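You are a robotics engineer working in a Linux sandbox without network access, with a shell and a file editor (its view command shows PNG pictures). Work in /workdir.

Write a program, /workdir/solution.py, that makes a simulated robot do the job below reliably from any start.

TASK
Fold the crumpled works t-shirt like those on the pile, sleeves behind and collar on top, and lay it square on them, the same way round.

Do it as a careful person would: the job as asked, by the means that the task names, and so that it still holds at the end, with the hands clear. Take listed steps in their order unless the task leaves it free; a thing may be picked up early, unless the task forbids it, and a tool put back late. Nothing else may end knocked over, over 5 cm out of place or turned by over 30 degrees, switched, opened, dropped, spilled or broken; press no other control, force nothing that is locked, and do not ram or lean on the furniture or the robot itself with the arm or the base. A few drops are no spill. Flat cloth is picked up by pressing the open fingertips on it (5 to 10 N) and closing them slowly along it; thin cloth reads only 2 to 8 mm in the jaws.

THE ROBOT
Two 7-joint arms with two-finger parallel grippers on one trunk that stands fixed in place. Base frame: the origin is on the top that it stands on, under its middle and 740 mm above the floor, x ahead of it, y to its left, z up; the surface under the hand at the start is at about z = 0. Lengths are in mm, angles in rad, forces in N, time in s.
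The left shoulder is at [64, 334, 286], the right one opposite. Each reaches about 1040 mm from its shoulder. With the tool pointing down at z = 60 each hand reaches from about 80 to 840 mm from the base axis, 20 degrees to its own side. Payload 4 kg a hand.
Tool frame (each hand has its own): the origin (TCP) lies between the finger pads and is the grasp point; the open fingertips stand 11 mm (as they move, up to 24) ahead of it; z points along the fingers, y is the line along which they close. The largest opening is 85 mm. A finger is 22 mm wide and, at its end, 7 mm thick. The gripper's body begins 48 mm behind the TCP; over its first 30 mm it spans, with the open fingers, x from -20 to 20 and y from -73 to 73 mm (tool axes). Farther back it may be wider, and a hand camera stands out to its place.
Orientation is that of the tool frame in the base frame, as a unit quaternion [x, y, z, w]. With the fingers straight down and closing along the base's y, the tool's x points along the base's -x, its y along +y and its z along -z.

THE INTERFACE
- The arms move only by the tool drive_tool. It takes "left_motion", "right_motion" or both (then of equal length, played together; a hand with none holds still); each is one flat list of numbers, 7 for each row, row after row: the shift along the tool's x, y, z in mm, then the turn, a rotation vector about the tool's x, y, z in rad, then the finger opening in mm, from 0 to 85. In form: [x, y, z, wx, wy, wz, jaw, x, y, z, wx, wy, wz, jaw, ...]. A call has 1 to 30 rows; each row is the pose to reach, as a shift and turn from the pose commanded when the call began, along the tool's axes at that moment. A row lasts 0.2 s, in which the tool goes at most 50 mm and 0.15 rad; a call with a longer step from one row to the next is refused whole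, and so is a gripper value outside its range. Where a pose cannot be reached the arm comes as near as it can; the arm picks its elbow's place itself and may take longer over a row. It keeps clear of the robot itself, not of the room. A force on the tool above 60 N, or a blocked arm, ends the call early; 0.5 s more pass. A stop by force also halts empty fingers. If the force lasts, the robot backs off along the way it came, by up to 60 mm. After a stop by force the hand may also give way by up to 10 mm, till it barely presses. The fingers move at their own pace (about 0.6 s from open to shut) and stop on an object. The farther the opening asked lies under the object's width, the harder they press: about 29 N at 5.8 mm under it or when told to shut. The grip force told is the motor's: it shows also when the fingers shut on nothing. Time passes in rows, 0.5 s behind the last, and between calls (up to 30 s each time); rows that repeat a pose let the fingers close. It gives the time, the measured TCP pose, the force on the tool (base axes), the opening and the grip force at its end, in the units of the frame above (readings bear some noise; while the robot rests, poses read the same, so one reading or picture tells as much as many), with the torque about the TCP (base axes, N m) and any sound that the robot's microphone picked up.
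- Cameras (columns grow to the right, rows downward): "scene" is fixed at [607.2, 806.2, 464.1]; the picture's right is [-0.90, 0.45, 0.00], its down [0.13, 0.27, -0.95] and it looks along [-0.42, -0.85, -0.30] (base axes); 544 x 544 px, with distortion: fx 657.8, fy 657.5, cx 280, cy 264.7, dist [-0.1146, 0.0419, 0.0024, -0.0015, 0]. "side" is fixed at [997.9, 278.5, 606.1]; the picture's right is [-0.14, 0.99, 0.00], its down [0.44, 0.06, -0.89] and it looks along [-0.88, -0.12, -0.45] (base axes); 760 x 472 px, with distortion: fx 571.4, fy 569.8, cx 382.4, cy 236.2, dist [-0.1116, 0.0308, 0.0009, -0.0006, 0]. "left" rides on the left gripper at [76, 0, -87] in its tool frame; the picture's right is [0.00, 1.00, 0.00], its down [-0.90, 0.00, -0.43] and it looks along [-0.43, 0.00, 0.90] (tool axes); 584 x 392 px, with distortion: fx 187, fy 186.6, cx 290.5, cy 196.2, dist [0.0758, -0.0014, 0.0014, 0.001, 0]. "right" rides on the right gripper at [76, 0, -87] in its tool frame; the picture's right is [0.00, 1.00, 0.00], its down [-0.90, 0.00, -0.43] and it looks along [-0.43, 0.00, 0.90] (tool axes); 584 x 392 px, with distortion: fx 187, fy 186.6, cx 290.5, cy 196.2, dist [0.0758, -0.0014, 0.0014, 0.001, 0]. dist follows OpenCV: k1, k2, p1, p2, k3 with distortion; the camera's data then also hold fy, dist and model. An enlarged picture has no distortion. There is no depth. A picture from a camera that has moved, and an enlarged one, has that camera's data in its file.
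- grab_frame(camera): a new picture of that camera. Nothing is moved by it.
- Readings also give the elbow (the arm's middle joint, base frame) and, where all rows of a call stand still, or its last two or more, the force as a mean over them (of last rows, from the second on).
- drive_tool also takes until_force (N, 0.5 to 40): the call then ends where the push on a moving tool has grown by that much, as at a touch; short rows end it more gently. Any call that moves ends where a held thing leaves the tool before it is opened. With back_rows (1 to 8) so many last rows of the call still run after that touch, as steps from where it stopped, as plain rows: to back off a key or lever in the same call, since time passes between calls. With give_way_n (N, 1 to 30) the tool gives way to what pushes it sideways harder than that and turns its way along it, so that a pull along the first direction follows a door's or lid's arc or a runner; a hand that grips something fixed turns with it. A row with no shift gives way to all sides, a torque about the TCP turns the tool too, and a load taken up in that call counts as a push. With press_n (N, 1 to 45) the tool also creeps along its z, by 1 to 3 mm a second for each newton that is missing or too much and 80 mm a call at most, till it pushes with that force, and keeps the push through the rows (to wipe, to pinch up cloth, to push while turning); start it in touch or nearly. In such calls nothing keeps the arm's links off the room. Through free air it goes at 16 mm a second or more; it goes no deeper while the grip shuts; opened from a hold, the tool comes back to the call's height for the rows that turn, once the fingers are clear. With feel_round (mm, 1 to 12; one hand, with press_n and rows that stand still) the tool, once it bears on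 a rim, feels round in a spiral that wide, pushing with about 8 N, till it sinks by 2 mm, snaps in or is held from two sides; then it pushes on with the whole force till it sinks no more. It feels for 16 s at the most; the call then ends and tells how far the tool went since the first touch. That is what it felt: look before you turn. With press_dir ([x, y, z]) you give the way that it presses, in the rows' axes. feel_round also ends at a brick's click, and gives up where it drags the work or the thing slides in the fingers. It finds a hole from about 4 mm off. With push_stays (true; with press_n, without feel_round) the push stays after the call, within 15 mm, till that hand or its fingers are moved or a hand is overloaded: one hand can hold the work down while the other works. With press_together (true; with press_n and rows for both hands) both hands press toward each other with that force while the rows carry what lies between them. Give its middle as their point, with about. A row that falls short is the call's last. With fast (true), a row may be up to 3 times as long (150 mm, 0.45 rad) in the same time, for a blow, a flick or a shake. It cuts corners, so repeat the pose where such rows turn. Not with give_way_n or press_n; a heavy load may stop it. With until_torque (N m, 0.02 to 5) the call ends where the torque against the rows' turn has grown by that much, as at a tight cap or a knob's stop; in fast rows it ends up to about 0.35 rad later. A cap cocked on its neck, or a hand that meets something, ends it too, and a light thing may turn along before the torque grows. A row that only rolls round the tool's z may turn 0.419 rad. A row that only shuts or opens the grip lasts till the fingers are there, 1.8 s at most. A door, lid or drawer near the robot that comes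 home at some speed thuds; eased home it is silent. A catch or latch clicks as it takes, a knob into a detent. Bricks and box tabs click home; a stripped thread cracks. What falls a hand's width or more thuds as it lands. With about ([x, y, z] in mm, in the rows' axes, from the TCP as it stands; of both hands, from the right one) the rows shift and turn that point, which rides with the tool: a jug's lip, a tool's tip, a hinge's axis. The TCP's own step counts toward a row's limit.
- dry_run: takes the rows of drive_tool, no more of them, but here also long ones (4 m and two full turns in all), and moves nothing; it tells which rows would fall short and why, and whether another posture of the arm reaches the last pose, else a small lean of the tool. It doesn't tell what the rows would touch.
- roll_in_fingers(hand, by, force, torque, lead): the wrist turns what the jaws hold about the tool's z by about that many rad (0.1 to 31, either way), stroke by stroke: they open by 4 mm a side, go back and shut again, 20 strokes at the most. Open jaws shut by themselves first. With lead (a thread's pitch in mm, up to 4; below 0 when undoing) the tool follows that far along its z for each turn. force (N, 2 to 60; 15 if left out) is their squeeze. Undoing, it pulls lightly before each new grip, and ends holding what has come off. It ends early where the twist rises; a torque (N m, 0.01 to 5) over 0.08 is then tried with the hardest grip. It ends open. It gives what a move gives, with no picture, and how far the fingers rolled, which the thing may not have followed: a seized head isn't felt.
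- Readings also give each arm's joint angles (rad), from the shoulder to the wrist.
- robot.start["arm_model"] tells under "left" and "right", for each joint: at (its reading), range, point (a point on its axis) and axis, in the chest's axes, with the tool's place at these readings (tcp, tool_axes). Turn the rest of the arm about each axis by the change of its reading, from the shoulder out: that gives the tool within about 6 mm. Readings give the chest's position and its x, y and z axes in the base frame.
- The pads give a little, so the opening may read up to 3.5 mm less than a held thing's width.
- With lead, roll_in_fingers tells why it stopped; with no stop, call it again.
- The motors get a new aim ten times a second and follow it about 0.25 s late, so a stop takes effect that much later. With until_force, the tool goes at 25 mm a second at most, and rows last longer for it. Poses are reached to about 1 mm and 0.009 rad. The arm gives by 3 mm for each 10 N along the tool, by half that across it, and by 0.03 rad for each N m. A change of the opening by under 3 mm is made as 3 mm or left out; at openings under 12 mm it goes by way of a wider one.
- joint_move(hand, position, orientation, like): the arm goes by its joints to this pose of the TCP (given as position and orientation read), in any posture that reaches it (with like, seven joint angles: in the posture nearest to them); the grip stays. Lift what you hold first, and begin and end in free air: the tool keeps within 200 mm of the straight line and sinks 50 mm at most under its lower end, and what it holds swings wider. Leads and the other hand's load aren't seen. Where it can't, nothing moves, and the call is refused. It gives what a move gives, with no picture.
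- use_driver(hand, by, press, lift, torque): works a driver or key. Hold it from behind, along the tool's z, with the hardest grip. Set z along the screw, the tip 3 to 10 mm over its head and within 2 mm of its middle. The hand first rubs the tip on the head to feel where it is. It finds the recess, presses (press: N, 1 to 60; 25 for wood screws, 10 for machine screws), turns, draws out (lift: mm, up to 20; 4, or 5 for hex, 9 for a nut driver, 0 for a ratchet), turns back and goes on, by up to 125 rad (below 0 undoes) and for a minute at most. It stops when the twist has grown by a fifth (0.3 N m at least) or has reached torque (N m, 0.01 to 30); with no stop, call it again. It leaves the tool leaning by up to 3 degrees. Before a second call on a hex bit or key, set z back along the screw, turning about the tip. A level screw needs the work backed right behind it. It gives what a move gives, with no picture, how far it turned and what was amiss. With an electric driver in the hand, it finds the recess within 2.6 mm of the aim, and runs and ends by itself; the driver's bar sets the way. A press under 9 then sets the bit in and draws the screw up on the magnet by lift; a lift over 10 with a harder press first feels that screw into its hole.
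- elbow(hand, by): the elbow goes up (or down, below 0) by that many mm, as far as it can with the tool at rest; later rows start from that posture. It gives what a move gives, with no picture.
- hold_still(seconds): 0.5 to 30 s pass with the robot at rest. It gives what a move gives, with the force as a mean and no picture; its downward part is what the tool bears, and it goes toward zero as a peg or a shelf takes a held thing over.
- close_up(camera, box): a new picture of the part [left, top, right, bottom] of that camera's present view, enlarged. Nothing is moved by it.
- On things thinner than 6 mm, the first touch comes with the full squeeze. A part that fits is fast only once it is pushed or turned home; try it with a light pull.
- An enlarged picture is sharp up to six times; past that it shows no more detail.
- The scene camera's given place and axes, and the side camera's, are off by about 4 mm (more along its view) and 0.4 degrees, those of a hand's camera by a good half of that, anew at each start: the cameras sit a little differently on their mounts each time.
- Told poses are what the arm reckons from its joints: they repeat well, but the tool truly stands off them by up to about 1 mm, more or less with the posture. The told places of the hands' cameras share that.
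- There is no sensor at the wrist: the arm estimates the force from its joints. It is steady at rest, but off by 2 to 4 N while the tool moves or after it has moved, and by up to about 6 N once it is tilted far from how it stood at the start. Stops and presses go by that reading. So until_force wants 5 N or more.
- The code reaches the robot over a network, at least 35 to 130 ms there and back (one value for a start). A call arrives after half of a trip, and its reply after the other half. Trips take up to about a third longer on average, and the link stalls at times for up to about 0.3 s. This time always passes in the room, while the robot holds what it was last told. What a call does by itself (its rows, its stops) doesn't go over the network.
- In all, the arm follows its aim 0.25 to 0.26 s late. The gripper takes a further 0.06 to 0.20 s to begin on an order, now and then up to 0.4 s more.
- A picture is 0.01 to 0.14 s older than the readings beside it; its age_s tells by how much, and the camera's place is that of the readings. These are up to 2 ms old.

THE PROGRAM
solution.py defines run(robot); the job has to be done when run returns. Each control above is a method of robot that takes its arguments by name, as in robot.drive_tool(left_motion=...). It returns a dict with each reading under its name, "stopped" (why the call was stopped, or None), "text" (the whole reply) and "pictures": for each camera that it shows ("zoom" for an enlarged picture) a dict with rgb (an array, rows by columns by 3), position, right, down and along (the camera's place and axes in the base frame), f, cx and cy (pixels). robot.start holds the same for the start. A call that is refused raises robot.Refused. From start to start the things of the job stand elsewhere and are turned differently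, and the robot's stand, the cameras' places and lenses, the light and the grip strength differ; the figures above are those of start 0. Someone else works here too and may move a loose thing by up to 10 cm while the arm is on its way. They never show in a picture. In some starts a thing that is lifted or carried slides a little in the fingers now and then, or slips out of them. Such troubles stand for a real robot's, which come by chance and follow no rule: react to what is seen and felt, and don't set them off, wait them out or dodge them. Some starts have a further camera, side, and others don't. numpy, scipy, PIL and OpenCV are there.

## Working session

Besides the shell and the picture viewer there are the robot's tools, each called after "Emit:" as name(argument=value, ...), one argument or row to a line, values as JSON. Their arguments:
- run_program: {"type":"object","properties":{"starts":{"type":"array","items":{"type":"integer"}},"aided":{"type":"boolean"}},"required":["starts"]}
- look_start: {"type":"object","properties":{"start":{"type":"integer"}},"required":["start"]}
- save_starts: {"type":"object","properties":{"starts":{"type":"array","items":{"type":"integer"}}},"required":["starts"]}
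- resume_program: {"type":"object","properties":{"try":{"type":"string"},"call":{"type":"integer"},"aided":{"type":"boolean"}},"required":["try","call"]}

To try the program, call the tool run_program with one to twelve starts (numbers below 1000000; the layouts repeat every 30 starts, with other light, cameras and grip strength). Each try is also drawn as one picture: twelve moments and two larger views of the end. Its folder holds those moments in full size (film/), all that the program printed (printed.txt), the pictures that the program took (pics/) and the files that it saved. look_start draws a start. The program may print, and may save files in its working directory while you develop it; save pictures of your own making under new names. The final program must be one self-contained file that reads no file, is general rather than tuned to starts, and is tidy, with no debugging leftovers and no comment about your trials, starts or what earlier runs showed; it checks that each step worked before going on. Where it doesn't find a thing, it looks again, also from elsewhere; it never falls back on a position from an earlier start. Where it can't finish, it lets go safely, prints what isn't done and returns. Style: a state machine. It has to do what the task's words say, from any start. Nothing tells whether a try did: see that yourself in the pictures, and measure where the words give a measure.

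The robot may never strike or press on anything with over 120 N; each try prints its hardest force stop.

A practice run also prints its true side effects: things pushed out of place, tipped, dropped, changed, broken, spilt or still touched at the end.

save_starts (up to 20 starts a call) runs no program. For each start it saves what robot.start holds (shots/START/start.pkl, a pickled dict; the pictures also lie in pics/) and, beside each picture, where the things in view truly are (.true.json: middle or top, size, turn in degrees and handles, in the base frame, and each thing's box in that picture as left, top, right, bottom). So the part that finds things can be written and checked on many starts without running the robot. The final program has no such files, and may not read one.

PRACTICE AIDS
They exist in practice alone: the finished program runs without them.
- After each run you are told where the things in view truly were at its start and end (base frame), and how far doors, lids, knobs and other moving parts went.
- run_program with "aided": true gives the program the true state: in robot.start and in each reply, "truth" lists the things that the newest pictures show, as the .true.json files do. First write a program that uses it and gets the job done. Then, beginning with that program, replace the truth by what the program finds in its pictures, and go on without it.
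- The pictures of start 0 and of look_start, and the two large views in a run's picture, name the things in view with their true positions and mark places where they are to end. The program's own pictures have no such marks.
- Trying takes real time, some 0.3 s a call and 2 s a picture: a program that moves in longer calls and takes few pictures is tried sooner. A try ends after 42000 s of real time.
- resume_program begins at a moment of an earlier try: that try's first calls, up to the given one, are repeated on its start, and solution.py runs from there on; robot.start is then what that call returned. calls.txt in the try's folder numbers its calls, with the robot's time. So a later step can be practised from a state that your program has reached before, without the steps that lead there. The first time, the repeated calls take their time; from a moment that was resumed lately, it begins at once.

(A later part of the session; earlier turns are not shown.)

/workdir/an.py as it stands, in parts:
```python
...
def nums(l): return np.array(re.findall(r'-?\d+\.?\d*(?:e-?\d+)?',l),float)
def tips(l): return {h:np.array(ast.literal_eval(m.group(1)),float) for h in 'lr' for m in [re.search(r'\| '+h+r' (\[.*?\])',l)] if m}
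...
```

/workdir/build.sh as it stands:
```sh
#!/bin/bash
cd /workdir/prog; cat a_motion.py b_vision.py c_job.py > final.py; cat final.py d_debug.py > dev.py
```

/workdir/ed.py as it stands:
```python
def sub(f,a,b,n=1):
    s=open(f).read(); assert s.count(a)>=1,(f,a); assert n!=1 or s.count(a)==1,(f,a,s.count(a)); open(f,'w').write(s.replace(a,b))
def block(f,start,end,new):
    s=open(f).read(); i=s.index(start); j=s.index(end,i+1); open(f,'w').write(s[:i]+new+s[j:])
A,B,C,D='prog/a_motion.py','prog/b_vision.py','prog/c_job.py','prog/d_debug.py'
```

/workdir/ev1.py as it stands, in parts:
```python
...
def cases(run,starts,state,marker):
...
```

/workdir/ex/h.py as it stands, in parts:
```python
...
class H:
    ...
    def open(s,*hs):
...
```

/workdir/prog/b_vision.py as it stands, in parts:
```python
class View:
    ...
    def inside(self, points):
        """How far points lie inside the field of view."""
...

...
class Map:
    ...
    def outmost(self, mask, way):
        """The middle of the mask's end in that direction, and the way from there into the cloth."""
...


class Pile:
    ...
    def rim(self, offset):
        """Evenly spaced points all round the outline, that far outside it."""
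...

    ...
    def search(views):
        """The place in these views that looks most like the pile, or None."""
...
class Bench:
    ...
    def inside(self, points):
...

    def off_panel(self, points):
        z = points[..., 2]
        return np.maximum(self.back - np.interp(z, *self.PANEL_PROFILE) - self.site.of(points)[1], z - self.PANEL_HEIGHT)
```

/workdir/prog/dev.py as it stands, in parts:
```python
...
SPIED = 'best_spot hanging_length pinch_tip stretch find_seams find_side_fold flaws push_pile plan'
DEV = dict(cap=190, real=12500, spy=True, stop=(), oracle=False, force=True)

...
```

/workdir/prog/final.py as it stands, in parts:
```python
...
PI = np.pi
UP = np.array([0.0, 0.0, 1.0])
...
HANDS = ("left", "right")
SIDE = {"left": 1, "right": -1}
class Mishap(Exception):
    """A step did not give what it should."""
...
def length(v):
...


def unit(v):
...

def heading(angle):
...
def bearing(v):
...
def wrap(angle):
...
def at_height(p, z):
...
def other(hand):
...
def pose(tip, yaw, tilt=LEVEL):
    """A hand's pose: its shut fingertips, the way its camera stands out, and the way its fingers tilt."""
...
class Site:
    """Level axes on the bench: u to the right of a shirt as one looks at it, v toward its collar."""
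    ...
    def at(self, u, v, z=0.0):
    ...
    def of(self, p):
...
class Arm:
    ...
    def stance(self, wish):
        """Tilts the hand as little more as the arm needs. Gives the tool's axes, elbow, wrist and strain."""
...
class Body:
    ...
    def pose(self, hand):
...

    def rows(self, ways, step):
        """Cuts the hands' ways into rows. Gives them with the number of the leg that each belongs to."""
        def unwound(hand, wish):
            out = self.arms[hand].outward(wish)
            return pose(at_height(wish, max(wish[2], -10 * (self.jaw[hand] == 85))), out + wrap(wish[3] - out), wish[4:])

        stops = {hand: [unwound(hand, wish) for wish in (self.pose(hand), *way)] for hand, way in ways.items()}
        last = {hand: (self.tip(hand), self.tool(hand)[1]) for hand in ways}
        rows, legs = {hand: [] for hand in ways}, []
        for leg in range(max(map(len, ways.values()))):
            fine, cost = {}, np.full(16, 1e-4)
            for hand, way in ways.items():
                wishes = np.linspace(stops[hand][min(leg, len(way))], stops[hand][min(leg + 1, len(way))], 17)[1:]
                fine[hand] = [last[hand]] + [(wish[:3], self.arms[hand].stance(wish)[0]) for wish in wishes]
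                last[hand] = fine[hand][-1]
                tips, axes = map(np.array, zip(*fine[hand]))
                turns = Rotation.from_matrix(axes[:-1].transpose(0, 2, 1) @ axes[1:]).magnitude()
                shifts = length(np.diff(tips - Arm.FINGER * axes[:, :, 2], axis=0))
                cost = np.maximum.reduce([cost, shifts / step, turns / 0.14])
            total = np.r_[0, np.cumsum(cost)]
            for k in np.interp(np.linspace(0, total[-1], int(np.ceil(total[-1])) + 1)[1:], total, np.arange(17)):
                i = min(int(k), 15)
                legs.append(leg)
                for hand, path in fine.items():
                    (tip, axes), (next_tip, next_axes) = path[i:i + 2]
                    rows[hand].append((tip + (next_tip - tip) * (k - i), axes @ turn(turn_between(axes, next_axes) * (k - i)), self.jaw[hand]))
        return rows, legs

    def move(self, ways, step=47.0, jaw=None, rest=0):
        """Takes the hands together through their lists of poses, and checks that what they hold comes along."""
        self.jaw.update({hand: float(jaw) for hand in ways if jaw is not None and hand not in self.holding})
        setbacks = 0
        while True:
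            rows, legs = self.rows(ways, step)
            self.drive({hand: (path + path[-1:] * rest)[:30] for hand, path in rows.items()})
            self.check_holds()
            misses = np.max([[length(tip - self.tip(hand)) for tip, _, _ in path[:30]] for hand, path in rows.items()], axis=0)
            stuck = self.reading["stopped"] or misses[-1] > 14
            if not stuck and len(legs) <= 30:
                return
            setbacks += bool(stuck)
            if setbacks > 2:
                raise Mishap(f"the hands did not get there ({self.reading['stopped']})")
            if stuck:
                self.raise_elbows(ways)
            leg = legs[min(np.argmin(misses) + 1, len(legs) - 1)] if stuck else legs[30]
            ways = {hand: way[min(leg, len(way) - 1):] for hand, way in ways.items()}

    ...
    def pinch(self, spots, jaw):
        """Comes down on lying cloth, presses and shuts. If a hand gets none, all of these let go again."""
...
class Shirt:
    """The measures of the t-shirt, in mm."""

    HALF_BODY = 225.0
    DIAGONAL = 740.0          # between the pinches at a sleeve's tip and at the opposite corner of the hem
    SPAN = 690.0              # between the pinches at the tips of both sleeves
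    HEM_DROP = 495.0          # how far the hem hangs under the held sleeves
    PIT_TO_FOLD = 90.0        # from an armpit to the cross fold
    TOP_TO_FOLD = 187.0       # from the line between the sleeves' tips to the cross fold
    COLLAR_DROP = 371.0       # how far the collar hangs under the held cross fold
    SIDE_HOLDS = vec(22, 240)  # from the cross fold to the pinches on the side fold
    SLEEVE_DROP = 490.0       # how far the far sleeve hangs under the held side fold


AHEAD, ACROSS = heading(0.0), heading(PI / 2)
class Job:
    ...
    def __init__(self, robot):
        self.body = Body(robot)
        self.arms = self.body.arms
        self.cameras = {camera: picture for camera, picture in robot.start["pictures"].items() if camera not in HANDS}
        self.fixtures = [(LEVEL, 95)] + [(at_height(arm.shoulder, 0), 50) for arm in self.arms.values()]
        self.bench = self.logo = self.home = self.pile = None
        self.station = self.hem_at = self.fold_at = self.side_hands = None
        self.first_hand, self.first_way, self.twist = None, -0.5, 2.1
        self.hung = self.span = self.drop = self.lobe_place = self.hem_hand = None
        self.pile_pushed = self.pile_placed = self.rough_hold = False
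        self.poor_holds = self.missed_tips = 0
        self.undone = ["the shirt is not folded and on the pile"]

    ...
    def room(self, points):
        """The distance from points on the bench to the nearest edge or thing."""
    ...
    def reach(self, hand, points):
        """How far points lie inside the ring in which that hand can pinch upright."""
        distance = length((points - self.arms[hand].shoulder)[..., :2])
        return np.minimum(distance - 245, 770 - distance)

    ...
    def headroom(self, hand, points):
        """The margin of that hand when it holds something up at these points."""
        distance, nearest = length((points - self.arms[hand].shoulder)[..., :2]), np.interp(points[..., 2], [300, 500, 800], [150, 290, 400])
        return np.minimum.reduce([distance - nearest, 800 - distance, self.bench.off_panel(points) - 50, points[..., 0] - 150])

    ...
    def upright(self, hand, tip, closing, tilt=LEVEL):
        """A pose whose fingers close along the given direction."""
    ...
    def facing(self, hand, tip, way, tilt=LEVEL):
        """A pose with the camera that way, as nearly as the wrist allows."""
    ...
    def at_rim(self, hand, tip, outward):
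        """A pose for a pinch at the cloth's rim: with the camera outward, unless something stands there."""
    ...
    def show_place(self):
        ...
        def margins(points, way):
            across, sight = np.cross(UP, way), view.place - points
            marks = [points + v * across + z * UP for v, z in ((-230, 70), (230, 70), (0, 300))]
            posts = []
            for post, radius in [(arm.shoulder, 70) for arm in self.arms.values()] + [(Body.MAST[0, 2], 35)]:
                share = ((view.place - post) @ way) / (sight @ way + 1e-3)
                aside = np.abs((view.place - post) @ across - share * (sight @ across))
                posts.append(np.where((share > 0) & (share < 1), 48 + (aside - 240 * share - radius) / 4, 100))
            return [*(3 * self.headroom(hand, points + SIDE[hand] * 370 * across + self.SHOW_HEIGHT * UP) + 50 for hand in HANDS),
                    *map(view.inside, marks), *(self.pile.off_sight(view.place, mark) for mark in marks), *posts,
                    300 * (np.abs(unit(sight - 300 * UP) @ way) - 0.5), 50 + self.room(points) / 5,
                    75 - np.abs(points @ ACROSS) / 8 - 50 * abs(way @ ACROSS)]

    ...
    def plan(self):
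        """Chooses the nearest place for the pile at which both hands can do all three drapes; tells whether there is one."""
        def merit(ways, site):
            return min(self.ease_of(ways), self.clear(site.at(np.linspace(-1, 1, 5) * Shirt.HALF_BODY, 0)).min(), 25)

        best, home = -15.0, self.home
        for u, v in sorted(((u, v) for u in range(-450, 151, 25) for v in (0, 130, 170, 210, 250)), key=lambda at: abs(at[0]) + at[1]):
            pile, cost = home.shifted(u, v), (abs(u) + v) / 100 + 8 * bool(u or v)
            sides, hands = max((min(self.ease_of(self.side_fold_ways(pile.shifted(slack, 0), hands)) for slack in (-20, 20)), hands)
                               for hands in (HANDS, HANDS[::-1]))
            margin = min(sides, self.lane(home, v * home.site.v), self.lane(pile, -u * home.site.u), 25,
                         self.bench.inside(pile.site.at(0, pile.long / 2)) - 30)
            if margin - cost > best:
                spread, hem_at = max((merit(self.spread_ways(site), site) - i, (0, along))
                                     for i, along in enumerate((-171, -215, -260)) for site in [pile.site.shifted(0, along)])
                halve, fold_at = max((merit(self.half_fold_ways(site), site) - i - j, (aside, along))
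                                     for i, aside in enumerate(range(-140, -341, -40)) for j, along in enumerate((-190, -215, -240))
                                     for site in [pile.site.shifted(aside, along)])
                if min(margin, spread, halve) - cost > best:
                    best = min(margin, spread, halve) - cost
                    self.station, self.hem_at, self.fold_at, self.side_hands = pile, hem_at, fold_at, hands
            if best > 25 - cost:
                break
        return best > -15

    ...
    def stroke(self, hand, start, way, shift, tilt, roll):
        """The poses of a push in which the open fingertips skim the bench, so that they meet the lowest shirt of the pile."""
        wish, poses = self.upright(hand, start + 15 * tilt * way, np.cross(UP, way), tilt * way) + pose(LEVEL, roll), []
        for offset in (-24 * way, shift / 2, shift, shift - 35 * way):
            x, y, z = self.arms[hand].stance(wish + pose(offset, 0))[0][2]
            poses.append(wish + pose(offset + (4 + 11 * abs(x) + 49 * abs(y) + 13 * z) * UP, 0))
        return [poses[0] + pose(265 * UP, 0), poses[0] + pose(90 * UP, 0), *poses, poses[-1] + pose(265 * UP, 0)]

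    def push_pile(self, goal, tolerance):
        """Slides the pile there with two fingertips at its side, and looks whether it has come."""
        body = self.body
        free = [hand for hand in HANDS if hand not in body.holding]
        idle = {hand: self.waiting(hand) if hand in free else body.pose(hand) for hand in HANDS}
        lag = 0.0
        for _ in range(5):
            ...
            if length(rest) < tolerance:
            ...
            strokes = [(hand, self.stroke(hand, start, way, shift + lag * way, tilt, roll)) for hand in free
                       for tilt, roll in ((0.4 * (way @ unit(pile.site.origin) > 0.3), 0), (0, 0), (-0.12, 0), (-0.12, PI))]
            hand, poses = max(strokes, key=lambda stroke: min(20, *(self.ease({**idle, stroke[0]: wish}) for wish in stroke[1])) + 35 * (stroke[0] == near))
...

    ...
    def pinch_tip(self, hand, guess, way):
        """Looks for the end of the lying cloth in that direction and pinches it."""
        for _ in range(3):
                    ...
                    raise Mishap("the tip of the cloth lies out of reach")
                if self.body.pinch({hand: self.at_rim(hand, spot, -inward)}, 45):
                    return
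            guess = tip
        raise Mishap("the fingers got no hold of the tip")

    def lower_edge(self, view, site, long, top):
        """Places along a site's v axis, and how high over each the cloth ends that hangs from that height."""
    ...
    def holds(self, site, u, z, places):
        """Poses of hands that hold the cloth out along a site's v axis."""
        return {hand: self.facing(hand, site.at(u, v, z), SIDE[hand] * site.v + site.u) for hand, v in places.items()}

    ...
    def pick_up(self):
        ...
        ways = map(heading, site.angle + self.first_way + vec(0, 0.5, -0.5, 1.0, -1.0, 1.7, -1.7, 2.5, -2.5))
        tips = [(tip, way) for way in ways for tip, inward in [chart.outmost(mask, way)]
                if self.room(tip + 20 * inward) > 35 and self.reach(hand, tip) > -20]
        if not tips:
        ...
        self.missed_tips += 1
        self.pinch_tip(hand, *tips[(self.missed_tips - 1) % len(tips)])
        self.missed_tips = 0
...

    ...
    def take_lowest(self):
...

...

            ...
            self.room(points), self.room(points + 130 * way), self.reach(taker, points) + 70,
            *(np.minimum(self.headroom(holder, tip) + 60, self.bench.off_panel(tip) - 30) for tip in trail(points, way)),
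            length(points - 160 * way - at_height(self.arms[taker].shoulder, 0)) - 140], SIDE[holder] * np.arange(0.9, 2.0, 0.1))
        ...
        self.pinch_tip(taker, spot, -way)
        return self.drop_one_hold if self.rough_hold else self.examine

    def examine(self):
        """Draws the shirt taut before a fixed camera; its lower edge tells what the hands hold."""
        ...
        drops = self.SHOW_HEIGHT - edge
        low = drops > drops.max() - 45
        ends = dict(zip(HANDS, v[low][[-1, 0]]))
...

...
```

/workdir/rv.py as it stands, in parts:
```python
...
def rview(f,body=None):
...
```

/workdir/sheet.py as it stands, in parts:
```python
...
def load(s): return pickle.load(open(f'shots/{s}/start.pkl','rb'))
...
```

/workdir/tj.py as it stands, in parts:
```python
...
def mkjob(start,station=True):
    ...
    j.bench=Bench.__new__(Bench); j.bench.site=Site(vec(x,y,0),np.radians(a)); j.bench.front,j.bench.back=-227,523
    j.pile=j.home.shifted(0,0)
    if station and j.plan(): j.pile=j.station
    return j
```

```bash
cd /workdir; grep -l "no shirt hangs" runs/01[347]_start*/log.txt | xargs grep -c "no shirt hangs"; grep -l "pile does not show" runs/01[347]_start*/log.txt; grep -n -B14 -A12 "arm was blocked" runs/017_start76/log.txt | grep -v "pic " | cut -c1-240 | head -44
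```

```text
runs/013_start32/log.txt:1
runs/013_start42/log.txt:2
runs/013_start53/log.txt:8
runs/013_start56/log.txt:5
runs/014_start69/log.txt:9
runs/013_start53/log.txt
runs/013_start56/log.txt
247-   #152 joint 0 {'hand': 'left'} t=300.5 real=11378 | l [333, 181, 329] w85.0 F[0, 0, 1] q[0.1, 0.0, -0.4, 1.7, 0.0, 1.4, -0.5]
248-   #153 drive 8  t=303.5 real=11463 | l [364, 90, 270] w85.0 F[-2, 0, 0] q[0.3, 0.2, -0.4, 1.7, 0.1, 1.3, -1.8]
250-  outmost(<15646>, [-0.27  0.96 -0.  ]) -> ([399.57 158.53   0.  ], [ 0.23 -0.97  0.  ])
251-   #155 drive 27  t=309.7 real=11659 | l [404, 139, 10] w45.2 F[-2, 0, 2] q[0.4, 0.6, -0.4, 2.3, 1.5, 0.4, 0.1]
253-   #157 drive 6 {'press_n': 7} t=311.6 real=11724 | l [406, 139, 6] w45.6 F[-2, 0, 7] q[0.4, 0.7, -0.4, 2.3, 1.5, 0.4, 0.0]
254-   #158 drive 3 {'press_n': 7} t=323.4 real=12169 | l [407, 139, 4] w4.3 F[-1, 0, 6] q[0.4, 0.7, -0.4, 2.3, 1.6, 0.4, 0.0]
255-  pinch({left: [404.17 139.06   0.    -2.21   0.3    0.02  -0.  ]}, 45) -> True
256-  pinch_tip(left, [370.  70.   0.], [-0.27  0.96 -0.  ]) -> None
257-== examine t=323.4 span=780.9 drop=490.0 at=-125.0 holding=['right', 'left'] pile=Pile([ 550.91 -338.78],319.4,284x364,37)
258-  best_spot(margins, <-0>) -> ([570.  80.   0.], [ 1.  -0.1  0. ])
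259-  best_spot(margins, <-0>) -> ([ 290. -210.    0.], [ 1.  -0.1  0. ])
260-   #159 drive 28  t=327.3 real=12320 | l [433, 164, 340] w3.9 F[-1, -1, 0] q[-0.2, 0.2, -0.8, 1.6, 0.1, 1.3, 0.8] | r [493, -289, 525] w2.0 F[2, -2, -2] q[-0.0, 0.2, -0.2, 0.9, 0.0, 1.8, -2.0]
261:      STOP stopped in row 15 (left hand): the arm was blocked (hand on something outside); the commanded pose is now the measured one
263-   #161 elbow 0 {'hand': 'left', 'by': 17.477306661469356} t=328.3 real=12360 | l [432, 163, 340] w3.9 F[-2, -2, 1] q[-0.3, 0.2, -0.8, 1.6, 0.1, 1.3, 0.8] elbow [121.9, 352.9, 701.1] ideal [101. 313. 704.]
264-   #162 drive 15  t=329.8 real=12417 | l [429, 143, 382] w3.9 F[-1, 1, 1] q[-0.2, 0.2, -0.7, 1.4, -0.1, 1.5, 0.5] | r [502, -282, 534] w2.0 F[0, -2, 0] q[-0.0, 0.2, -0.2, 0.8, 0.1, 1.8, -1.8]
265:      STOP stopped in row 5 (left hand): the arm was blocked (hand on something outside); the commanded pose is now the measured one
267-   #164 elbow 0 {'hand': 'left', 'by': 18.60307315634327} t=330.8 real=12453 | l [428, 142, 383] w3.9 F[-2, -1, 2] q[-0.2, 0.2, -0.7, 1.4, -0.1, 1.5, 0.5] elbow [143.1, 357.0, 697.8] ideal [124. 310. 701.]
268-   #165 drive 13  t=334.8 real=12599 | l [604, 414, 570] w3.9 F[-2, -1, 1] q[-0.3, 0.3, -0.2, 0.6, 0.1, 1.7, -0.6] | r [536, -255, 570] w2.0 F[0, 0, -2] q[-0.0, 0.3, -0.3, 0.7, 0.1, 1.8, -1.1]
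270-   #167 drive 4 {'until_force': 6} t=338.2 real=12722 | l [610, 481, 570] w4.3 F[-2, -5, 2] q[-0.4, 0.4, -0.2, 0.6, 0.0, 1.7, -0.4] | r [529, -321, 571] w2.0 F[2, 4, 0] q[-0.2, 0.2, -0.3, 0.7, 0.0, 1.8, -0.9]
271-  stretch(810.0) -> 806.2
273-  ORACLE near [[488. 804. 603.  13.] [454.  21. 546. 802.]] drop [242.   4. 398.   3.] vision drop_one_hold truth take_sleeve span=791 drop=490.0 at=-125.0
274-== drop_one_hold t=338.2 span=791.2 drop=490.0 at=-125.0 holding=['right', 'left'] pile=Pile([ 550.91 -338.78],319.4,284x364,37)
275-CAPPED
276-bench -223.0 521.0 home Pile([ 427.18 -459.95],316.2,285x365,37) station Pile([ 562.86 -354.51],316.2,285x365,37) (0, -171) (-140, -190) ('right', 'left')
```

```bash
cd /workdir; cat > ev3.py <<'E'
import sys,pickle; from ev1 import *
out=[]
for run in ('013','014','017'):
  starts=sorted(int(d.split('start')[1]) for d in glob.glob(f'runs/{run}_start*'))
  for s in starts:
    lines=[l for l in open(f'runs/{run}_start{s}/log.txt') if l.startswith('  ORACLE')]
    for (s,j,T,last,pile,head),l in zip(cases(run,[s],'examine','  ORACLE'),lines):
        e=max(last.values(),key=lambda e:e['call']); site=Site((T['l']+T['r'])/2,bearing(T['l']-T['r'])-PI/2); view=rview(e['f'],RB(j,T)); j.pile=pile
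        try: v,edge=j.lower_edge(view,site,380,570)
        except Mishap: continue
        m=re.search(r'near \[\[(.*?)\] *\[(.*?)\]\] drop \[(.*?)\] vision (\w+) truth (\w+)',l)
        D=np.array([nums(m.group(1)),nums(m.group(2))])
        out.append((run,s,length(T['l']-T['r'])-15,v,570-edge,D,nums(m.group(3)),m.group(4),m.group(5)))
pickle.dump(out,open('ex.pkl','wb')); print(len(out))
E
python3 ev3.py; cat > ev4.py <<'E'
import pickle,numpy as np
R=[]
for run,s,span,v,drops,D,drop,vis,tru in pickle.load(open('ex.pkl','rb')):
    low=drops>drops.max()-45; ends=v[low][[-1,0]]; r=[drops.max()-np.interp(a+50*k,v,drops) for a,k in zip(ends,(1,-1))]
    lo2=drops>drops.max()-100; e2=v[lo2][[-1,0]]; r2=[drops.max()-np.interp(a+50*k,v,drops) for a,k in zip(e2,(1,-1))]
    N=['H0','H1','S2','S3']; held=''.join(f'{N[D[k].argmin()]}({D[k].min():.0f})' for k in (0,1))
    R.append(f"{tru[:6]} {vis[:6]} {run}.{s:<3} {held:16} span {span:.0f} max {drops.max():.0f} w45 {np.ptp(v[low])} w100 {np.ptp(v[lo2])} r {r[0]:.0f},{r[1]:.0f} r2 {r2[0]:.0f},{r2[1]:.0f} lobe {v[drops>drops.max()-12].mean():.0f}")
R.sort()
import collections
ok=[r for r in R if r[:6]==r[7:13]]
for k in ('spread','take_s'):
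    X=np.array([[float(x) for x in __import__('re').findall(r'-?\d+',r[r.index('span'):].replace('w45','').replace('w100','').replace('r2',''))] for r in ok if r.startswith(k)])
    X[:,4:6].sort(1); X[:,6:8].sort(1); X[:,8]=abs(X[:,8]); print(k,len(X),'span max w45 w100 r r2 lobe\n',X.min(0),'\n',np.median(X,0),'\n',X.max(0))
print('\n'.join(r for r in R if r[:6]!=r[7:13] or r.startswith('drop')))
E
python3 ev4.py
```

```text
101
spread 31 span max w45 w100 r r2 lobe
 [616. 470. 390. 390. 189. 361. 231. 361.   6.] 
 [655. 490. 440. 440. 400. 420. 400. 420. 108.] 
 [713. 520. 485. 495. 440. 445. 440. 445. 170.]
take_s 44 span max w45 w100 r r2 lobe
 [646. 360. 110. 235.  55. 118. 110. 173.   2.] 
 [745. 420. 205. 350.  60. 235. 160. 250.  70.] 
 [794. 495. 345. 405.  95. 275. 240. 280. 110.]
drop_o drop_o 013.37  H1(114)S3(19)    span 629 max 515 w45 140 w100 260 r 195,65 r2 225,135 lobe 52
drop_o drop_o 014.40  S3(28)H1(14)     span 598 max 355 w45 75 w100 170 r 85,122 r2 145,176 lobe -28
drop_o drop_o 014.40  S3(5)H0(16)      span 536 max 560 w45 115 w100 210 r 100,95 r2 135,158 lobe 100
drop_o drop_o 014.44  S3(20)H1(10)     span 644 max 370 w45 85 w100 185 r 85,105 r2 155,160 lobe -50
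drop_o drop_o 014.44  S3(32)H1(6)      span 588 max 370 w45 80 w100 195 r 85,95 r2 150,160 lobe -2
drop_o drop_o 014.46  S3(29)H1(22)     span 751 max 330 w45 90 w100 195 r 85,100 r2 120,150 lobe -98
drop_o drop_o 017.55  S3(122)H1(15)    span 608 max 420 w45 235 w100 370 r 55,250 r2 350,270 lobe 38
drop_o drop_o 017.70  S3(29)S2(12)     span 634 max 495 w45 160 w100 265 r 60,200 r2 185,245 lobe -30
drop_o drop_o 017.74  S3(29)S2(10)     span 608 max 480 w45 220 w100 465 r 55,405 r2 410,405 lobe -75
drop_o drop_o 017.74  S3(30)S2(13)     span 626 max 485 w45 190 w100 370 r 55,345 r2 415,375 lobe -78
drop_o drop_o 017.76  S3(12)H1(14)     span 634 max 190 w45 605 w100 675 r 120,84 r2 120,120 lobe 88
drop_o take_s 013.37  H1(123)S3(35)    span 650 max 480 w45 105 w100 215 r 175,75 r2 195,140 lobe 12
drop_o take_s 014.40  S3(4)H1(16)      span 699 max 315 w45 75 w100 180 r 85,106 r2 145,163 lobe -30
drop_o take_s 017.76  S3(13)S2(14)     span 671 max 490 w45 280 w100 495 r 50,325 r2 420,350 lobe -115
spread drop_o 014.40  S2(33)S3(7)      span 691 max 505 w45 280 w100 305 r 410,148 r2 410,203 lobe 95
spread take_s 017.106 S3(16)S2(15)     span 645 max 500 w45 305 w100 480 r 45,331 r2 220,331 lobe -112
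spread take_s 017.106 S3(16)S2(5)      span 651 max 485 w45 360 w100 475 r 45,308 r2 415,308 lobe -92
spread take_s 017.70  S3(29)S2(14)     span 648 max 495 w45 350 w100 460 r 50,415 r2 425,415 lobe -70
spread take_s 017.70  S3(30)S2(9)      span 641 max 495 w45 305 w100 445 r 50,415 r2 425,415 lobe -85
spread take_s 017.97  S2(22)S3(17)     span 703 max 505 w45 210 w100 430 r 50,415 r2 435,420 lobe -172
take_s drop_o 017.106 S3(16)H1(19)     span 738 max 400 w45 115 w100 180 r 145,120 r2 205,185 lobe 10
take_s drop_o 017.106 S3(16)H1(24)     span 743 max 385 w45 110 w100 160 r 155,135 r2 210,160 lobe 0
take_s drop_o 017.70  S3(29)H1(19)     span 741 max 410 w45 135 w100 230 r 80,185 r2 150,205 lobe 2
take_s drop_o 017.76  S3(13)H1(19)     span 781 max 400 w45 80 w100 140 r 120,195 r2 165,215 lobe -12
take_s drop_o 017.76  S3(13)H1(21)     span 791 max 410 w45 135 w100 275 r 65,120 r2 140,225 lobe -8
take_s drop_o 017.76  S3(13)H1(25)     span 764 max 395 w45 140 w100 265 r 65,125 r2 160,210 lobe -8
```

```bash
cd /workdir; for s in 70 74 55 76 106 64 90 97; do echo -n "$s: "; awk '/== pick_up/{c++} c>=1' runs/017_start$s/log.txt | grep -m1 -B9 "  pinch({" | grep "outmost\|pinch(" | tail -2 | tr '\n' ' ' | cut -c1-200; echo; done; for s in 64 90 92 97 98; do echo -n "$s "; awk '/== take_lowest/{c++} c==1' runs/017_start$s/log.txt | grep -o "| r \[[^|]*" | sed 's/ w.*q/ q/' | awk '{printf "%s%s%s..%s ", $3,$4,$5,$NF}' | cut -c1-220; echo; done
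```

```text
70:   outmost(<1064>, [-0.46 -0.89  0.  ]) -> ([ 128.99 -272.12    0.  ], [0.53 0.85 0.  ])   pinch({left: [ 139.6  -255.16    0.     -0.73   -0.37    0.33   -0.  ]}, 45) -> True 

74:   outmost(<2564>, [-0.46 -0.89  0.  ]) -> ([ 165.84 -320.69    0.  ], [0.27 0.96 0.  ])   pinch({left: [ 171.26 -301.43    0.     -0.44   -0.27    0.13   -0.  ]}, 45) -> True 

55:   outmost(<12528>, [ 0.02 -1.    0.  ]) -> ([ 197.04 -237.73    0.  ], [-0.21  0.98  0.  ])   pinch({left: [ 192.81 -218.18    0.     -1.36    0.      0.      0.  ]}, 45) -> True 

76:   outmost(<12249>, [ 0.3  -0.95  0.  ]) -> ([ 219.11 -291.84    0.  ], [-0.41  0.91  0.  ])   pinch({left: [ 210.84 -273.63    0.     -1.14    0.      0.      0.  ]}, 45) -> True 

106:   outmost(<13188>, [ 0.31 -0.95  0.  ]) -> ([ 222.31 -289.08    0.  ], [-0.4   0.91  0.  ])   pinch({left: [ 214.23 -270.79    0.     -1.15    0.      0.      0.  ]}, 45) -> True 

64:   outmost(<12212>, [0.95 0.31 0.  ]) -> ([575.16 201.54   0.  ], [-0.97 -0.23  0.  ])   pinch({right: [555.71 196.91   0.     0.23   0.     0.     0.  ]}, 45) -> True 

90:   outmost(<11130>, [0.95 0.31 0.  ]) -> ([433.   228.83   0.  ], [-0.87 -0.49  0.  ])   pinch({right: [415.55 219.06   0.     0.51   0.     0.     0.  ]}, 45) -> True 

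97:   outmost(<12735>, [0.95 0.3  0.  ]) -> ([332.09  53.3    0.  ], [-0.98 -0.21  0.  ])   pinch({right: [312.55  49.07   0.     0.21   0.     0.     0.  ]}, 45) -> True 

64 [331,141,849]..-0.5] [329,300,813]..-0.7] [367,-250,461]..-0.6] [339,-121,570]..-1.4] [338,-198,570]..-1.1] [434,-393,442]..-0.6] [220,-291,259]..-0.9] [340,-53,570]..-1.6] [339,-147,571]..-1.2] [445,-42,546]..0.1] [444,

90 [380,119,850]..-0.4] [338,309,820]..-0.7] [375,-239,466]..-0.6] [381,-262,570]..-1.0] [380,-332,569]..-0.7] [445,-386,435]..-0.6] [230,-284,254]..-1.0] [380,-195,570]..-1.2] [379,-296,570]..-0.8] [468,-24,550]..0.1] [143

92 [330,140,850]..-0.5] [317,300,790]..-0.7] [355,-249,435]..-0.6] [350,-112,571]..-1.4] [350,-197,570]..-1.1] [435,-376,441]..-0.6] [219,-276,260]..-1.0] [350,-54,569]..-1.6] [349,-152,569]..-1.2] [443,-41,543]..0.1] [443,

97 [370,130,850]..-0.5] [327,329,810]..-0.7] [366,-221,456]..-0.7] [379,-303,571]..-0.9] [379,-391,571]..-0.6] [445,-387,440]..-0.6] [229,-287,259]..-1.0] [382,-239,570]..-1.0] [383,-340,570]..-0.7] [435,-9,541]..-0.0] [154

98 [369,130,850]..-0.5] [329,319,805]..-0.7] [369,-227,449]..-0.6] [369,-409,571]..-0.6] [368,-473,571]..-0.3] [445,-350,445]..-0.7] [230,-251,266]..-1.1] [370,-344,569]..-0.7] [370,-442,569]..-0.4] [441,-3,540]..0.0] [157,
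```

```bash
cd /workdir; python3 - <<'E'
from ed import *
# paths keep out of the other arm's column; any stop is a mishap
sub(A,'''    def rows(self, ways, step):''','''    def off_column(self, hand, wish):
        """The pose, moved out of the room that the robot keeps free round the other arm's column."""
        away = at_height(wish[:3] - self.arms[other(hand)].shoulder, 0)
        return wish + pose(unit(away) * max(np.interp(wish[2], [10, 110], [108, 135]) - length(away), 0), 0)

    def rows(self, ways, step):''')
sub(A,'''                fine[hand] = [last[hand]] + [(wish[:3], self.arms[hand].stance(wish)[0]) for wish in wishes]''',
'''                wishes = [self.off_column(hand, wish) for wish in wishes]
                fine[hand] = [last[hand]] + [(wish[:3], self.arms[hand].stance(wish)[0]) for wish in wishes]''')
block(A,'''            stuck = self.reading["stopped"] or''','''            if stuck:
''','''            stuck = misses[-1] > 14
            setbacks += stuck
            if self.reading["stopped"] or setbacks > 2:
                raise Mishap(f"the hands did not get there ({self.reading['stopped'] or 'they fell short'})")
            if not stuck and len(legs) <= 30:
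                return
''')
# panel
sub(B,'''    def off_panel(self, points):
''','''    def before_panel(self, points):
        """The room between the panel and a hand that hangs cloth from these points."""
        return self.back - max(self.PANEL_PROFILE[1]) - self.site.of(points)[1]

    def off_panel(self, points):
        """The distance from points to the panel."""
''')
sub(C,"self.bench.off_panel(points) - 50, points[..., 0] - 150","self.bench.before_panel(points) - 40, points[..., 0] - 150")
sub(C,"self.bench.off_panel(tip) - 30","self.bench.before_panel(tip) - 20",2)
sub(C,"for v in (0, 130, 170, 210, 250))","for v in (0, 130, 170, 200, 230))")
sub(C,"self.bench.inside(pile.site.at(0, pile.long / 2)) - 30)","self.bench.before_panel(pile.site.at(0, pile.long / 2)) - 30)")
sub(C,"        return [poses[0] + pose(265 * UP, 0), poses[0] + pose(90 * UP, 0), *poses, poses[-1] + pose(265 * UP, 0)]",
"""        rise = pose(UP - min(tilt, 0) * way, 0)
        return [poses[0] + 265 * rise, poses[0] + 90 * rise, *poses, poses[-1] + pose(265 * UP, 0)]""")
sub(C,"for tilt, roll in ((0.4 * (way @ unit(pile.site.origin) > 0.3), 0), (0, 0), (-0.12, 0), (-0.12, PI))]",
"for roll in (0, PI) for tilt in (0.4 * (way @ unit(pile.site.origin) > 0.3), 0, -0.12, -0.2)]")
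# reach
sub(C,'''        """How far points lie inside the ring in which that hand can pinch upright."""
        distance = length((points - self.arms[hand].shoulder)[..., :2])
        return np.minimum(distance - 245, 770 - distance)''','''        """How far points lie inside the region in which that hand can pinch upright."""
        own, other_one = (length((points - self.arms[h].shoulder)[..., :2]) for h in (hand, other(hand)))
        return np.minimum.reduce([own - 245, 770 - own, 3 * (other_one - 105)])''')
sub(C,"""        tips = [(tip, way) for way in ways for tip, inward in [chart.outmost(mask, way)]
                if self.room(tip + 20 * inward) > 35 and self.reach(hand, tip) > -20]""",
"""        tips = [(tip, way) for way in ways for tip, inward in [chart.outmost(mask, way)]
                if self.room(tip + 20 * inward) > 35 and self.reach(hand, tip + 20 * inward) > -25]""")
# twist
sub(C,'''        """Looks for the end of the lying cloth in that direction and pinches it."""''','''        """Looks for the end of the lying cloth in that direction and pinches it; gives the hand's turn against the rim."""''')
sub(C,'''                if self.body.pinch({hand: self.at_rim(hand, spot, -inward)}, 45):
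                    return
''','''                wish = self.at_rim(hand, spot, -inward)
                if self.body.pinch({hand: wish}, 45):
                    return wrap(wish[3] - bearing(-inward))
''')
sub(C,"        self.pinch_tip(hand, *tips[(self.missed_tips - 1) % len(tips)])","        self.twist = Shirt.TWIST + self.pinch_tip(hand, *tips[(self.missed_tips - 1) % len(tips)])")
sub(C,"self.first_hand, self.first_way, self.twist = None, -0.5, 2.1","self.first_hand, self.first_way, self.twist = None, -0.5, Shirt.TWIST")
sub(C,"""under the held side fold
""","""under the held side fold
    TWIST = 2.1               # from the side to which its bulk hangs to the camera of a hand that holds a tip, in rad
""")
sub(C,'''        """Poses of hands that hold the cloth out along a site's v axis."""
        return {hand: self.facing(hand, site.at(u, v, z), SIDE[hand] * site.v + site.u) for hand, v in places.items()}''',
'''        """Poses of hands that hold the cloth out along a site's v axis. The older hold keeps its turn, lest it wind the cloth up."""
        older = self.body.holding[0]
        ways = {older: heading(self.body.pose(older)[3]), other(older): site.u - SIDE[older] * site.v}
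        return {hand: self.facing(hand, site.at(u, v, z), ways[hand]) for hand, v in places.items()}''')
# classifier
block(C,"        low = drops > drops.max() - 45","        return self.drop_one_hold\n\n    def drop_one_hold",'''
        def lowest(band):
            ends = dict(zip(HANDS, v[drops > drops.max() - band][[-1, 0]]))
            return ends, {hand: drops.max() - np.interp(end + 50 * SIDE[hand], v, drops) for hand, end in ends.items()}

        ends, rises = lowest(100)
        if self.span > Shirt.SPAN - 90 and drops.max() > Shirt.HEM_DROP - 35 and ends["left"] - ends["right"] > 375 and min(rises.values()) > 170:
            self.drop = np.median(drops[drops > drops.max() - 45])
            return self.spread
        ends, rises = lowest(45)
        gentle, steep = sorted(HANDS, key=rises.get)
        if self.span > Shirt.SPAN - 50 and rises[gentle] < 120 and rises[steep] > 145:
            self.drop, self.lobe_place, self.hem_hand = drops.max(), ends[steep] - 35 * SIDE[steep], steep
            return self.take_sleeve
''')
sub(C,"""            return [*(3 * self.headroom(hand, points + SIDE[hand] * 370 * across + self.SHOW_HEIGHT * UP) + 50 for hand in HANDS),""",
"""            return [*(3 * self.headroom(hand, points + SIDE[hand] * 370 * across + self.SHOW_HEIGHT * UP) + 50 for hand in HANDS),""")
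sub(D,"force=True","force=False")
E
./build.sh; cat t9.py t11.py; python3 - <<'E'
import pickle,numpy as np
n=0
for run,s,span,v,drops,D,drop,vis,tru in pickle.load(open('/workdir/ex.pkl','rb')):
    def lowest(band):
        e=v[drops>drops.max()-band][[-1,0]]; return e,[drops.max()-np.interp(a+50*k,v,drops) for a,k in zip(e,(1,-1))]
    e,r=lowest(100); out='drop_one_hold'
    if span>600 and drops.max()>460 and e[0]-e[1]>375 and min(r)>170: out='spread'
    else:
        e,r=lowest(45)
        if span>640 and min(r)<120 and max(r)>145: out='take_sleeve'
    if out!=tru: print(run,s,tru,out,round(span),drops.max(),drop)
E
```

```text
from ev1 import *
import sys
S=sorted(int(d.split('/')[1]) for d in glob.glob('shots/*')); cache={}
sel=(lambda s:s%30 in(10,14,25,28,16)) if sys.argv[1]=='side' else (lambda s:s%30 not in(10,14,25,28,16,20,29))
from mock import PILE
for s in filter(sel,S):
    key=PILE[s%30]
    if key not in cache: cache[key]=mkjob(s).station
    j=mkjob(s,False); j.pile=j.station=cache[key]; out=f'{s:3d} L{s%30:2d}'
    for cams in (dict(j.cameras),{'scene':j.cameras['scene']}):
        j.cameras=cams; cam,site=j.show_place(); P=j.holds(site,0,570,{h:SIDE[h]*385 for h in HANDS})
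        view=View(cams[cam],RB(j,{h[0]:P[h][:3] for h in HANDS}),cam)
        z,v=np.mgrid[70:400:10,-260:261:10]; pts=site.at(0*v,v,z); _,seen=view.read(pts); ok=j.pile.off_sight(view.place,pts)>15
        out+=f' | {cam:5s} {site.origin[:2].astype(int)} {site.angle:+.1f} hidden {100-100*seen.mean():3.0f}% pile {100-100*ok.mean():3.0f}% cos {abs(unit(view.place-site.origin-300*UP)@site.u):.2f} ease {j.ease(P):4.0f} room {j.room(site.origin):4.0f}'
        if len(cams)==1 or cam=='scene': break
    print(out)
from tj import *
def sleeve(j, hem_hand, span=730, drop=480, lobe=None, angles=np.arange(-0.2, 0.21, 0.1), extra=False):
    self=j; self.span, self.drop = span, drop
    self.lobe_place = lobe if lobe is not None else SIDE[hem_hand]*60
    sleeve_hand=other(hem_hand)
    places = {hand: SIDE[hand] * self.span / 2 - self.lobe_place for hand in HANDS}
    stops = [(55, self.drop + 30), (-90, self.drop - 55), (-160, self.drop - 130)]
    def m(points, way):
        r=[self.room(points + 30 * way), self.room(points - 120 * way), self.reach(hem_hand, points) + 40,
            self.bench.inside(points - 160 * way + places[sleeve_hand] * np.cross(UP, way)) + 230,
            *(self.headroom(hand, points + u * way + v * np.cross(UP, way) + z * UP) + 100 for hand, v in places.items() for u, z in stops)]
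        if extra: r+=[self.bench.off_panel(points + u * way + v * np.cross(UP, way) + z * UP) - extra for hand, v in places.items() for u, z in stops]
        return r
    spot, way = self.best_spot(m, angles)
    site = Site(spot, bearing(way))
    ways = self.ways_of([self.holds(site, u, z, places) for u, z in stops])
    ways[hem_hand] += self.holds(site, -175, 70, {hem_hand: places[hem_hand] - 50 * SIDE[hem_hand]}).values()
    ways[sleeve_hand] += self.holds(site, -160, self.drop - 150, {sleeve_hand: places[sleeve_hand] - 100 * SIDE[sleeve_hand]}).values()
    print('  hem',hem_hand,'spot',spot[:2],'ang %.1f'%bearing(way),'merit %.0f'%min(m(spot,way)),np.round(m(spot,way)[:4]),'ease',[round(self.ease(dict(zip(ways,p)))) for p in zip(*ways.values())],'v',{h:[round(j.bench.site.of(p[:3])[1]) for p in w] for h,w in ways.items()})
if __name__=='__main__':
  for s in map(int,sys.argv[1:]):
    j=mkjob(s); print(s, j.home.site.of(j.station.site.origin), j.hem_at, j.fold_at, j.side_hands, j.home.site.of(LEVEL))
    for h in HANDS:
        sleeve(j,h); sleeve(j,h,angles=np.arange(-0.5,0.61,0.1),extra=60)
013 37 drop_one_hold take_sleeve 650 480.0 [187. 113. 473.  25.]
014 40 take_sleeve drop_one_hold 785 400.0 [-17. 283.  23. 428.]
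014 40 spread drop_one_hold 691 505.0 [507. 507.  28.   1.]
017 74 drop_one_hold spread 608 480.0 [381. 478.   1.  18.]
017 76 take_sleeve drop_one_hold 764 395.0 [268. -16. 388.   5.]
017 76 drop_one_hold spread 671 490.0 [346. 489.   6.   5.]
017 76 take_sleeve drop_one_hold 781 400.0 [262.   6. 386.   6.]
017 76 take_sleeve drop_one_hold 791 410.0 [242.   4. 398.   3.]
017 106 take_sleeve drop_one_hold 738 400.0 [284.  13. 400.   2.]
017 106 take_sleeve drop_one_hold 743 385.0 [285.  -7. 384.  -2.]
```

```bash
cd /workdir; sed -i 's/    j.pile=j.home.shifted(0,0)$/    j.pile=j.home.shifted(0,0); j.body.holding=["left","right"]/' tj.py; python3 t9.py side | cut -c1-200; python3 t9.py all | cut -c1-100 | awk '{print $4,$5,$6,$7,$8,$9,$10,$11,$12,$13,$14,$15,$16,$17,$18,$19}' | sort | head -70 | awk 'NR%3==0'
```

```text
 10 L10 | scene [480 100] -0.2 hidden   0% pile   0% cos 0.77 ease   75 room  140
 14 L14 | scene [490 140] -0.1 hidden   0% pile   0% cos 0.79 ease  100 room  180
 16 L16 | scene [ 340 -200] -0.0 hidden   0% pile   0% cos 0.83 ease   86 room  128
 25 L25 | scene [430 140] -0.2 hidden   4% pile   0% cos 0.68 ease  100 room  240
 28 L28 | side  [370 210] +0.1 hidden   9% pile   0% cos 0.65 ease  100 room  282 | scene [ 199 -330] +0.1 hidden   8% pile   0% cos 0.56 ease  100 room   22
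 40 L10 | scene [480 100] -0.2 hidden   5% pile   0% cos 0.77 ease   75 room  140
 44 L14 | scene [400 150] -0.1 hidden   0% pile   0% cos 0.72 ease  100 room  270
 46 L16 | scene [ 340 -190] -0.0 hidden   0% pile   0% cos 0.75 ease   79 room  135
 55 L25 | scene [390 160] -0.1 hidden   1% pile   0% cos 0.70 ease  100 room  280
 58 L28 | side  [430 180] -0.0 hidden   0% pile   0% cos 0.71 ease  100 room  240 | scene [460 170] +0.4 hidden   0% pile   0% cos 0.61 ease   74 room  210
 70 L10 | scene [440 120] -0.2 hidden   4% pile   0% cos 0.70 ease   94 room  180
 74 L14 | scene [410 210] -0.0 hidden   2% pile   0% cos 0.74 ease  100 room  260
 76 L16 | scene [590 -60] +0.7 hidden  19% pile   0% cos 0.90 ease   75 room   68
 85 L25 | scene [450 130] -0.2 hidden   3% pile   0% cos 0.72 ease  100 room  220
 88 L28 | scene [420 230] -0.0 hidden   7% pile   0% cos 0.71 ease  100 room  250
100 L10 | scene [520  40] -0.1 hidden  11% pile   0% cos 0.90 ease   75 room  100
104 L14 | scene [ 270 -310] +0.2 hidden   0% pile   8% cos 0.60 ease  100 room  -25
106 L16 | side  [ 340 -200] -0.0 hidden   0% pile   0% cos 0.67 ease   86 room  128 | scene [ 540 -300] +0.1 hidden  19% pile   5% cos 0.95 ease   75 room  -86
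115 L25 | scene [440 150] -0.1 hidden   0% pile   0% cos 0.76 ease  100 room  230
118 L28 | scene [390 200] -0.0 hidden   1% pile   0% cos 0.73 ease  100 room  280
130 L10 | scene [400 180] -0.1 hidden   7% pile   0% cos 0.68 ease  100 room  220
134 L14 | scene [490 -30] +0.3 hidden   0% pile   0% cos 0.68 ease   75 room  180
136 L16 | scene [ 340 -190] -0.0 hidden   0% pile   0% cos 0.92 ease   79 room  135
166 L16 | side  [ 330 -210] -0.0 hidden   0% pile   0% cos 0.80 ease  100 room  128 | scene [560 -90] +0.6 hidden   2% pile   0% cos 0.89 ease   75 room   47
scene [350 180] -0.0 hidden 0% pile 0% cos 0.99 ease 100 room 87  
scene [380 0] -0.0 hidden 0% pile 0% cos 0.79 ease 100 room 81  
scene [380 10] -0.0 hidden 0% pile 0% cos 0.96 ease 100 room 88  
scene [380 20] -0.0 hidden 0% pile 0% cos 0.98 ease 100 room 95  
scene [380 40] -0.0 hidden 0% pile 0% cos 0.95 ease 100 room 110  
scene [450 -70] +0.2 hidden 0% pile 0% cos 0.67 ease 55 room 33  
| scene [ 370 -110] -0.0 hidden 0% pile 0% cos 0.67 ease 100 room 11
| scene [330 170] +0.1 hidden 2% pile 0% cos 0.92 ease 100 room 108 
| scene [330 210] -0.0 hidden 0% pile 0% cos 0.92 ease 100 room 79 
| scene [340 190] -0.0 hidden 0% pile 0% cos 0.95 ease 100 room 87 
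| scene [380 180] -0.0 hidden 0% pile 1% cos 0.90 ease 100 room 66 
| scene [380 40] -0.0 hidden 0% pile 0% cos 0.70 ease 100 room 110 
| scene [390 40] -0.0 hidden 0% pile 0% cos 0.81 ease 100 room 103 
```

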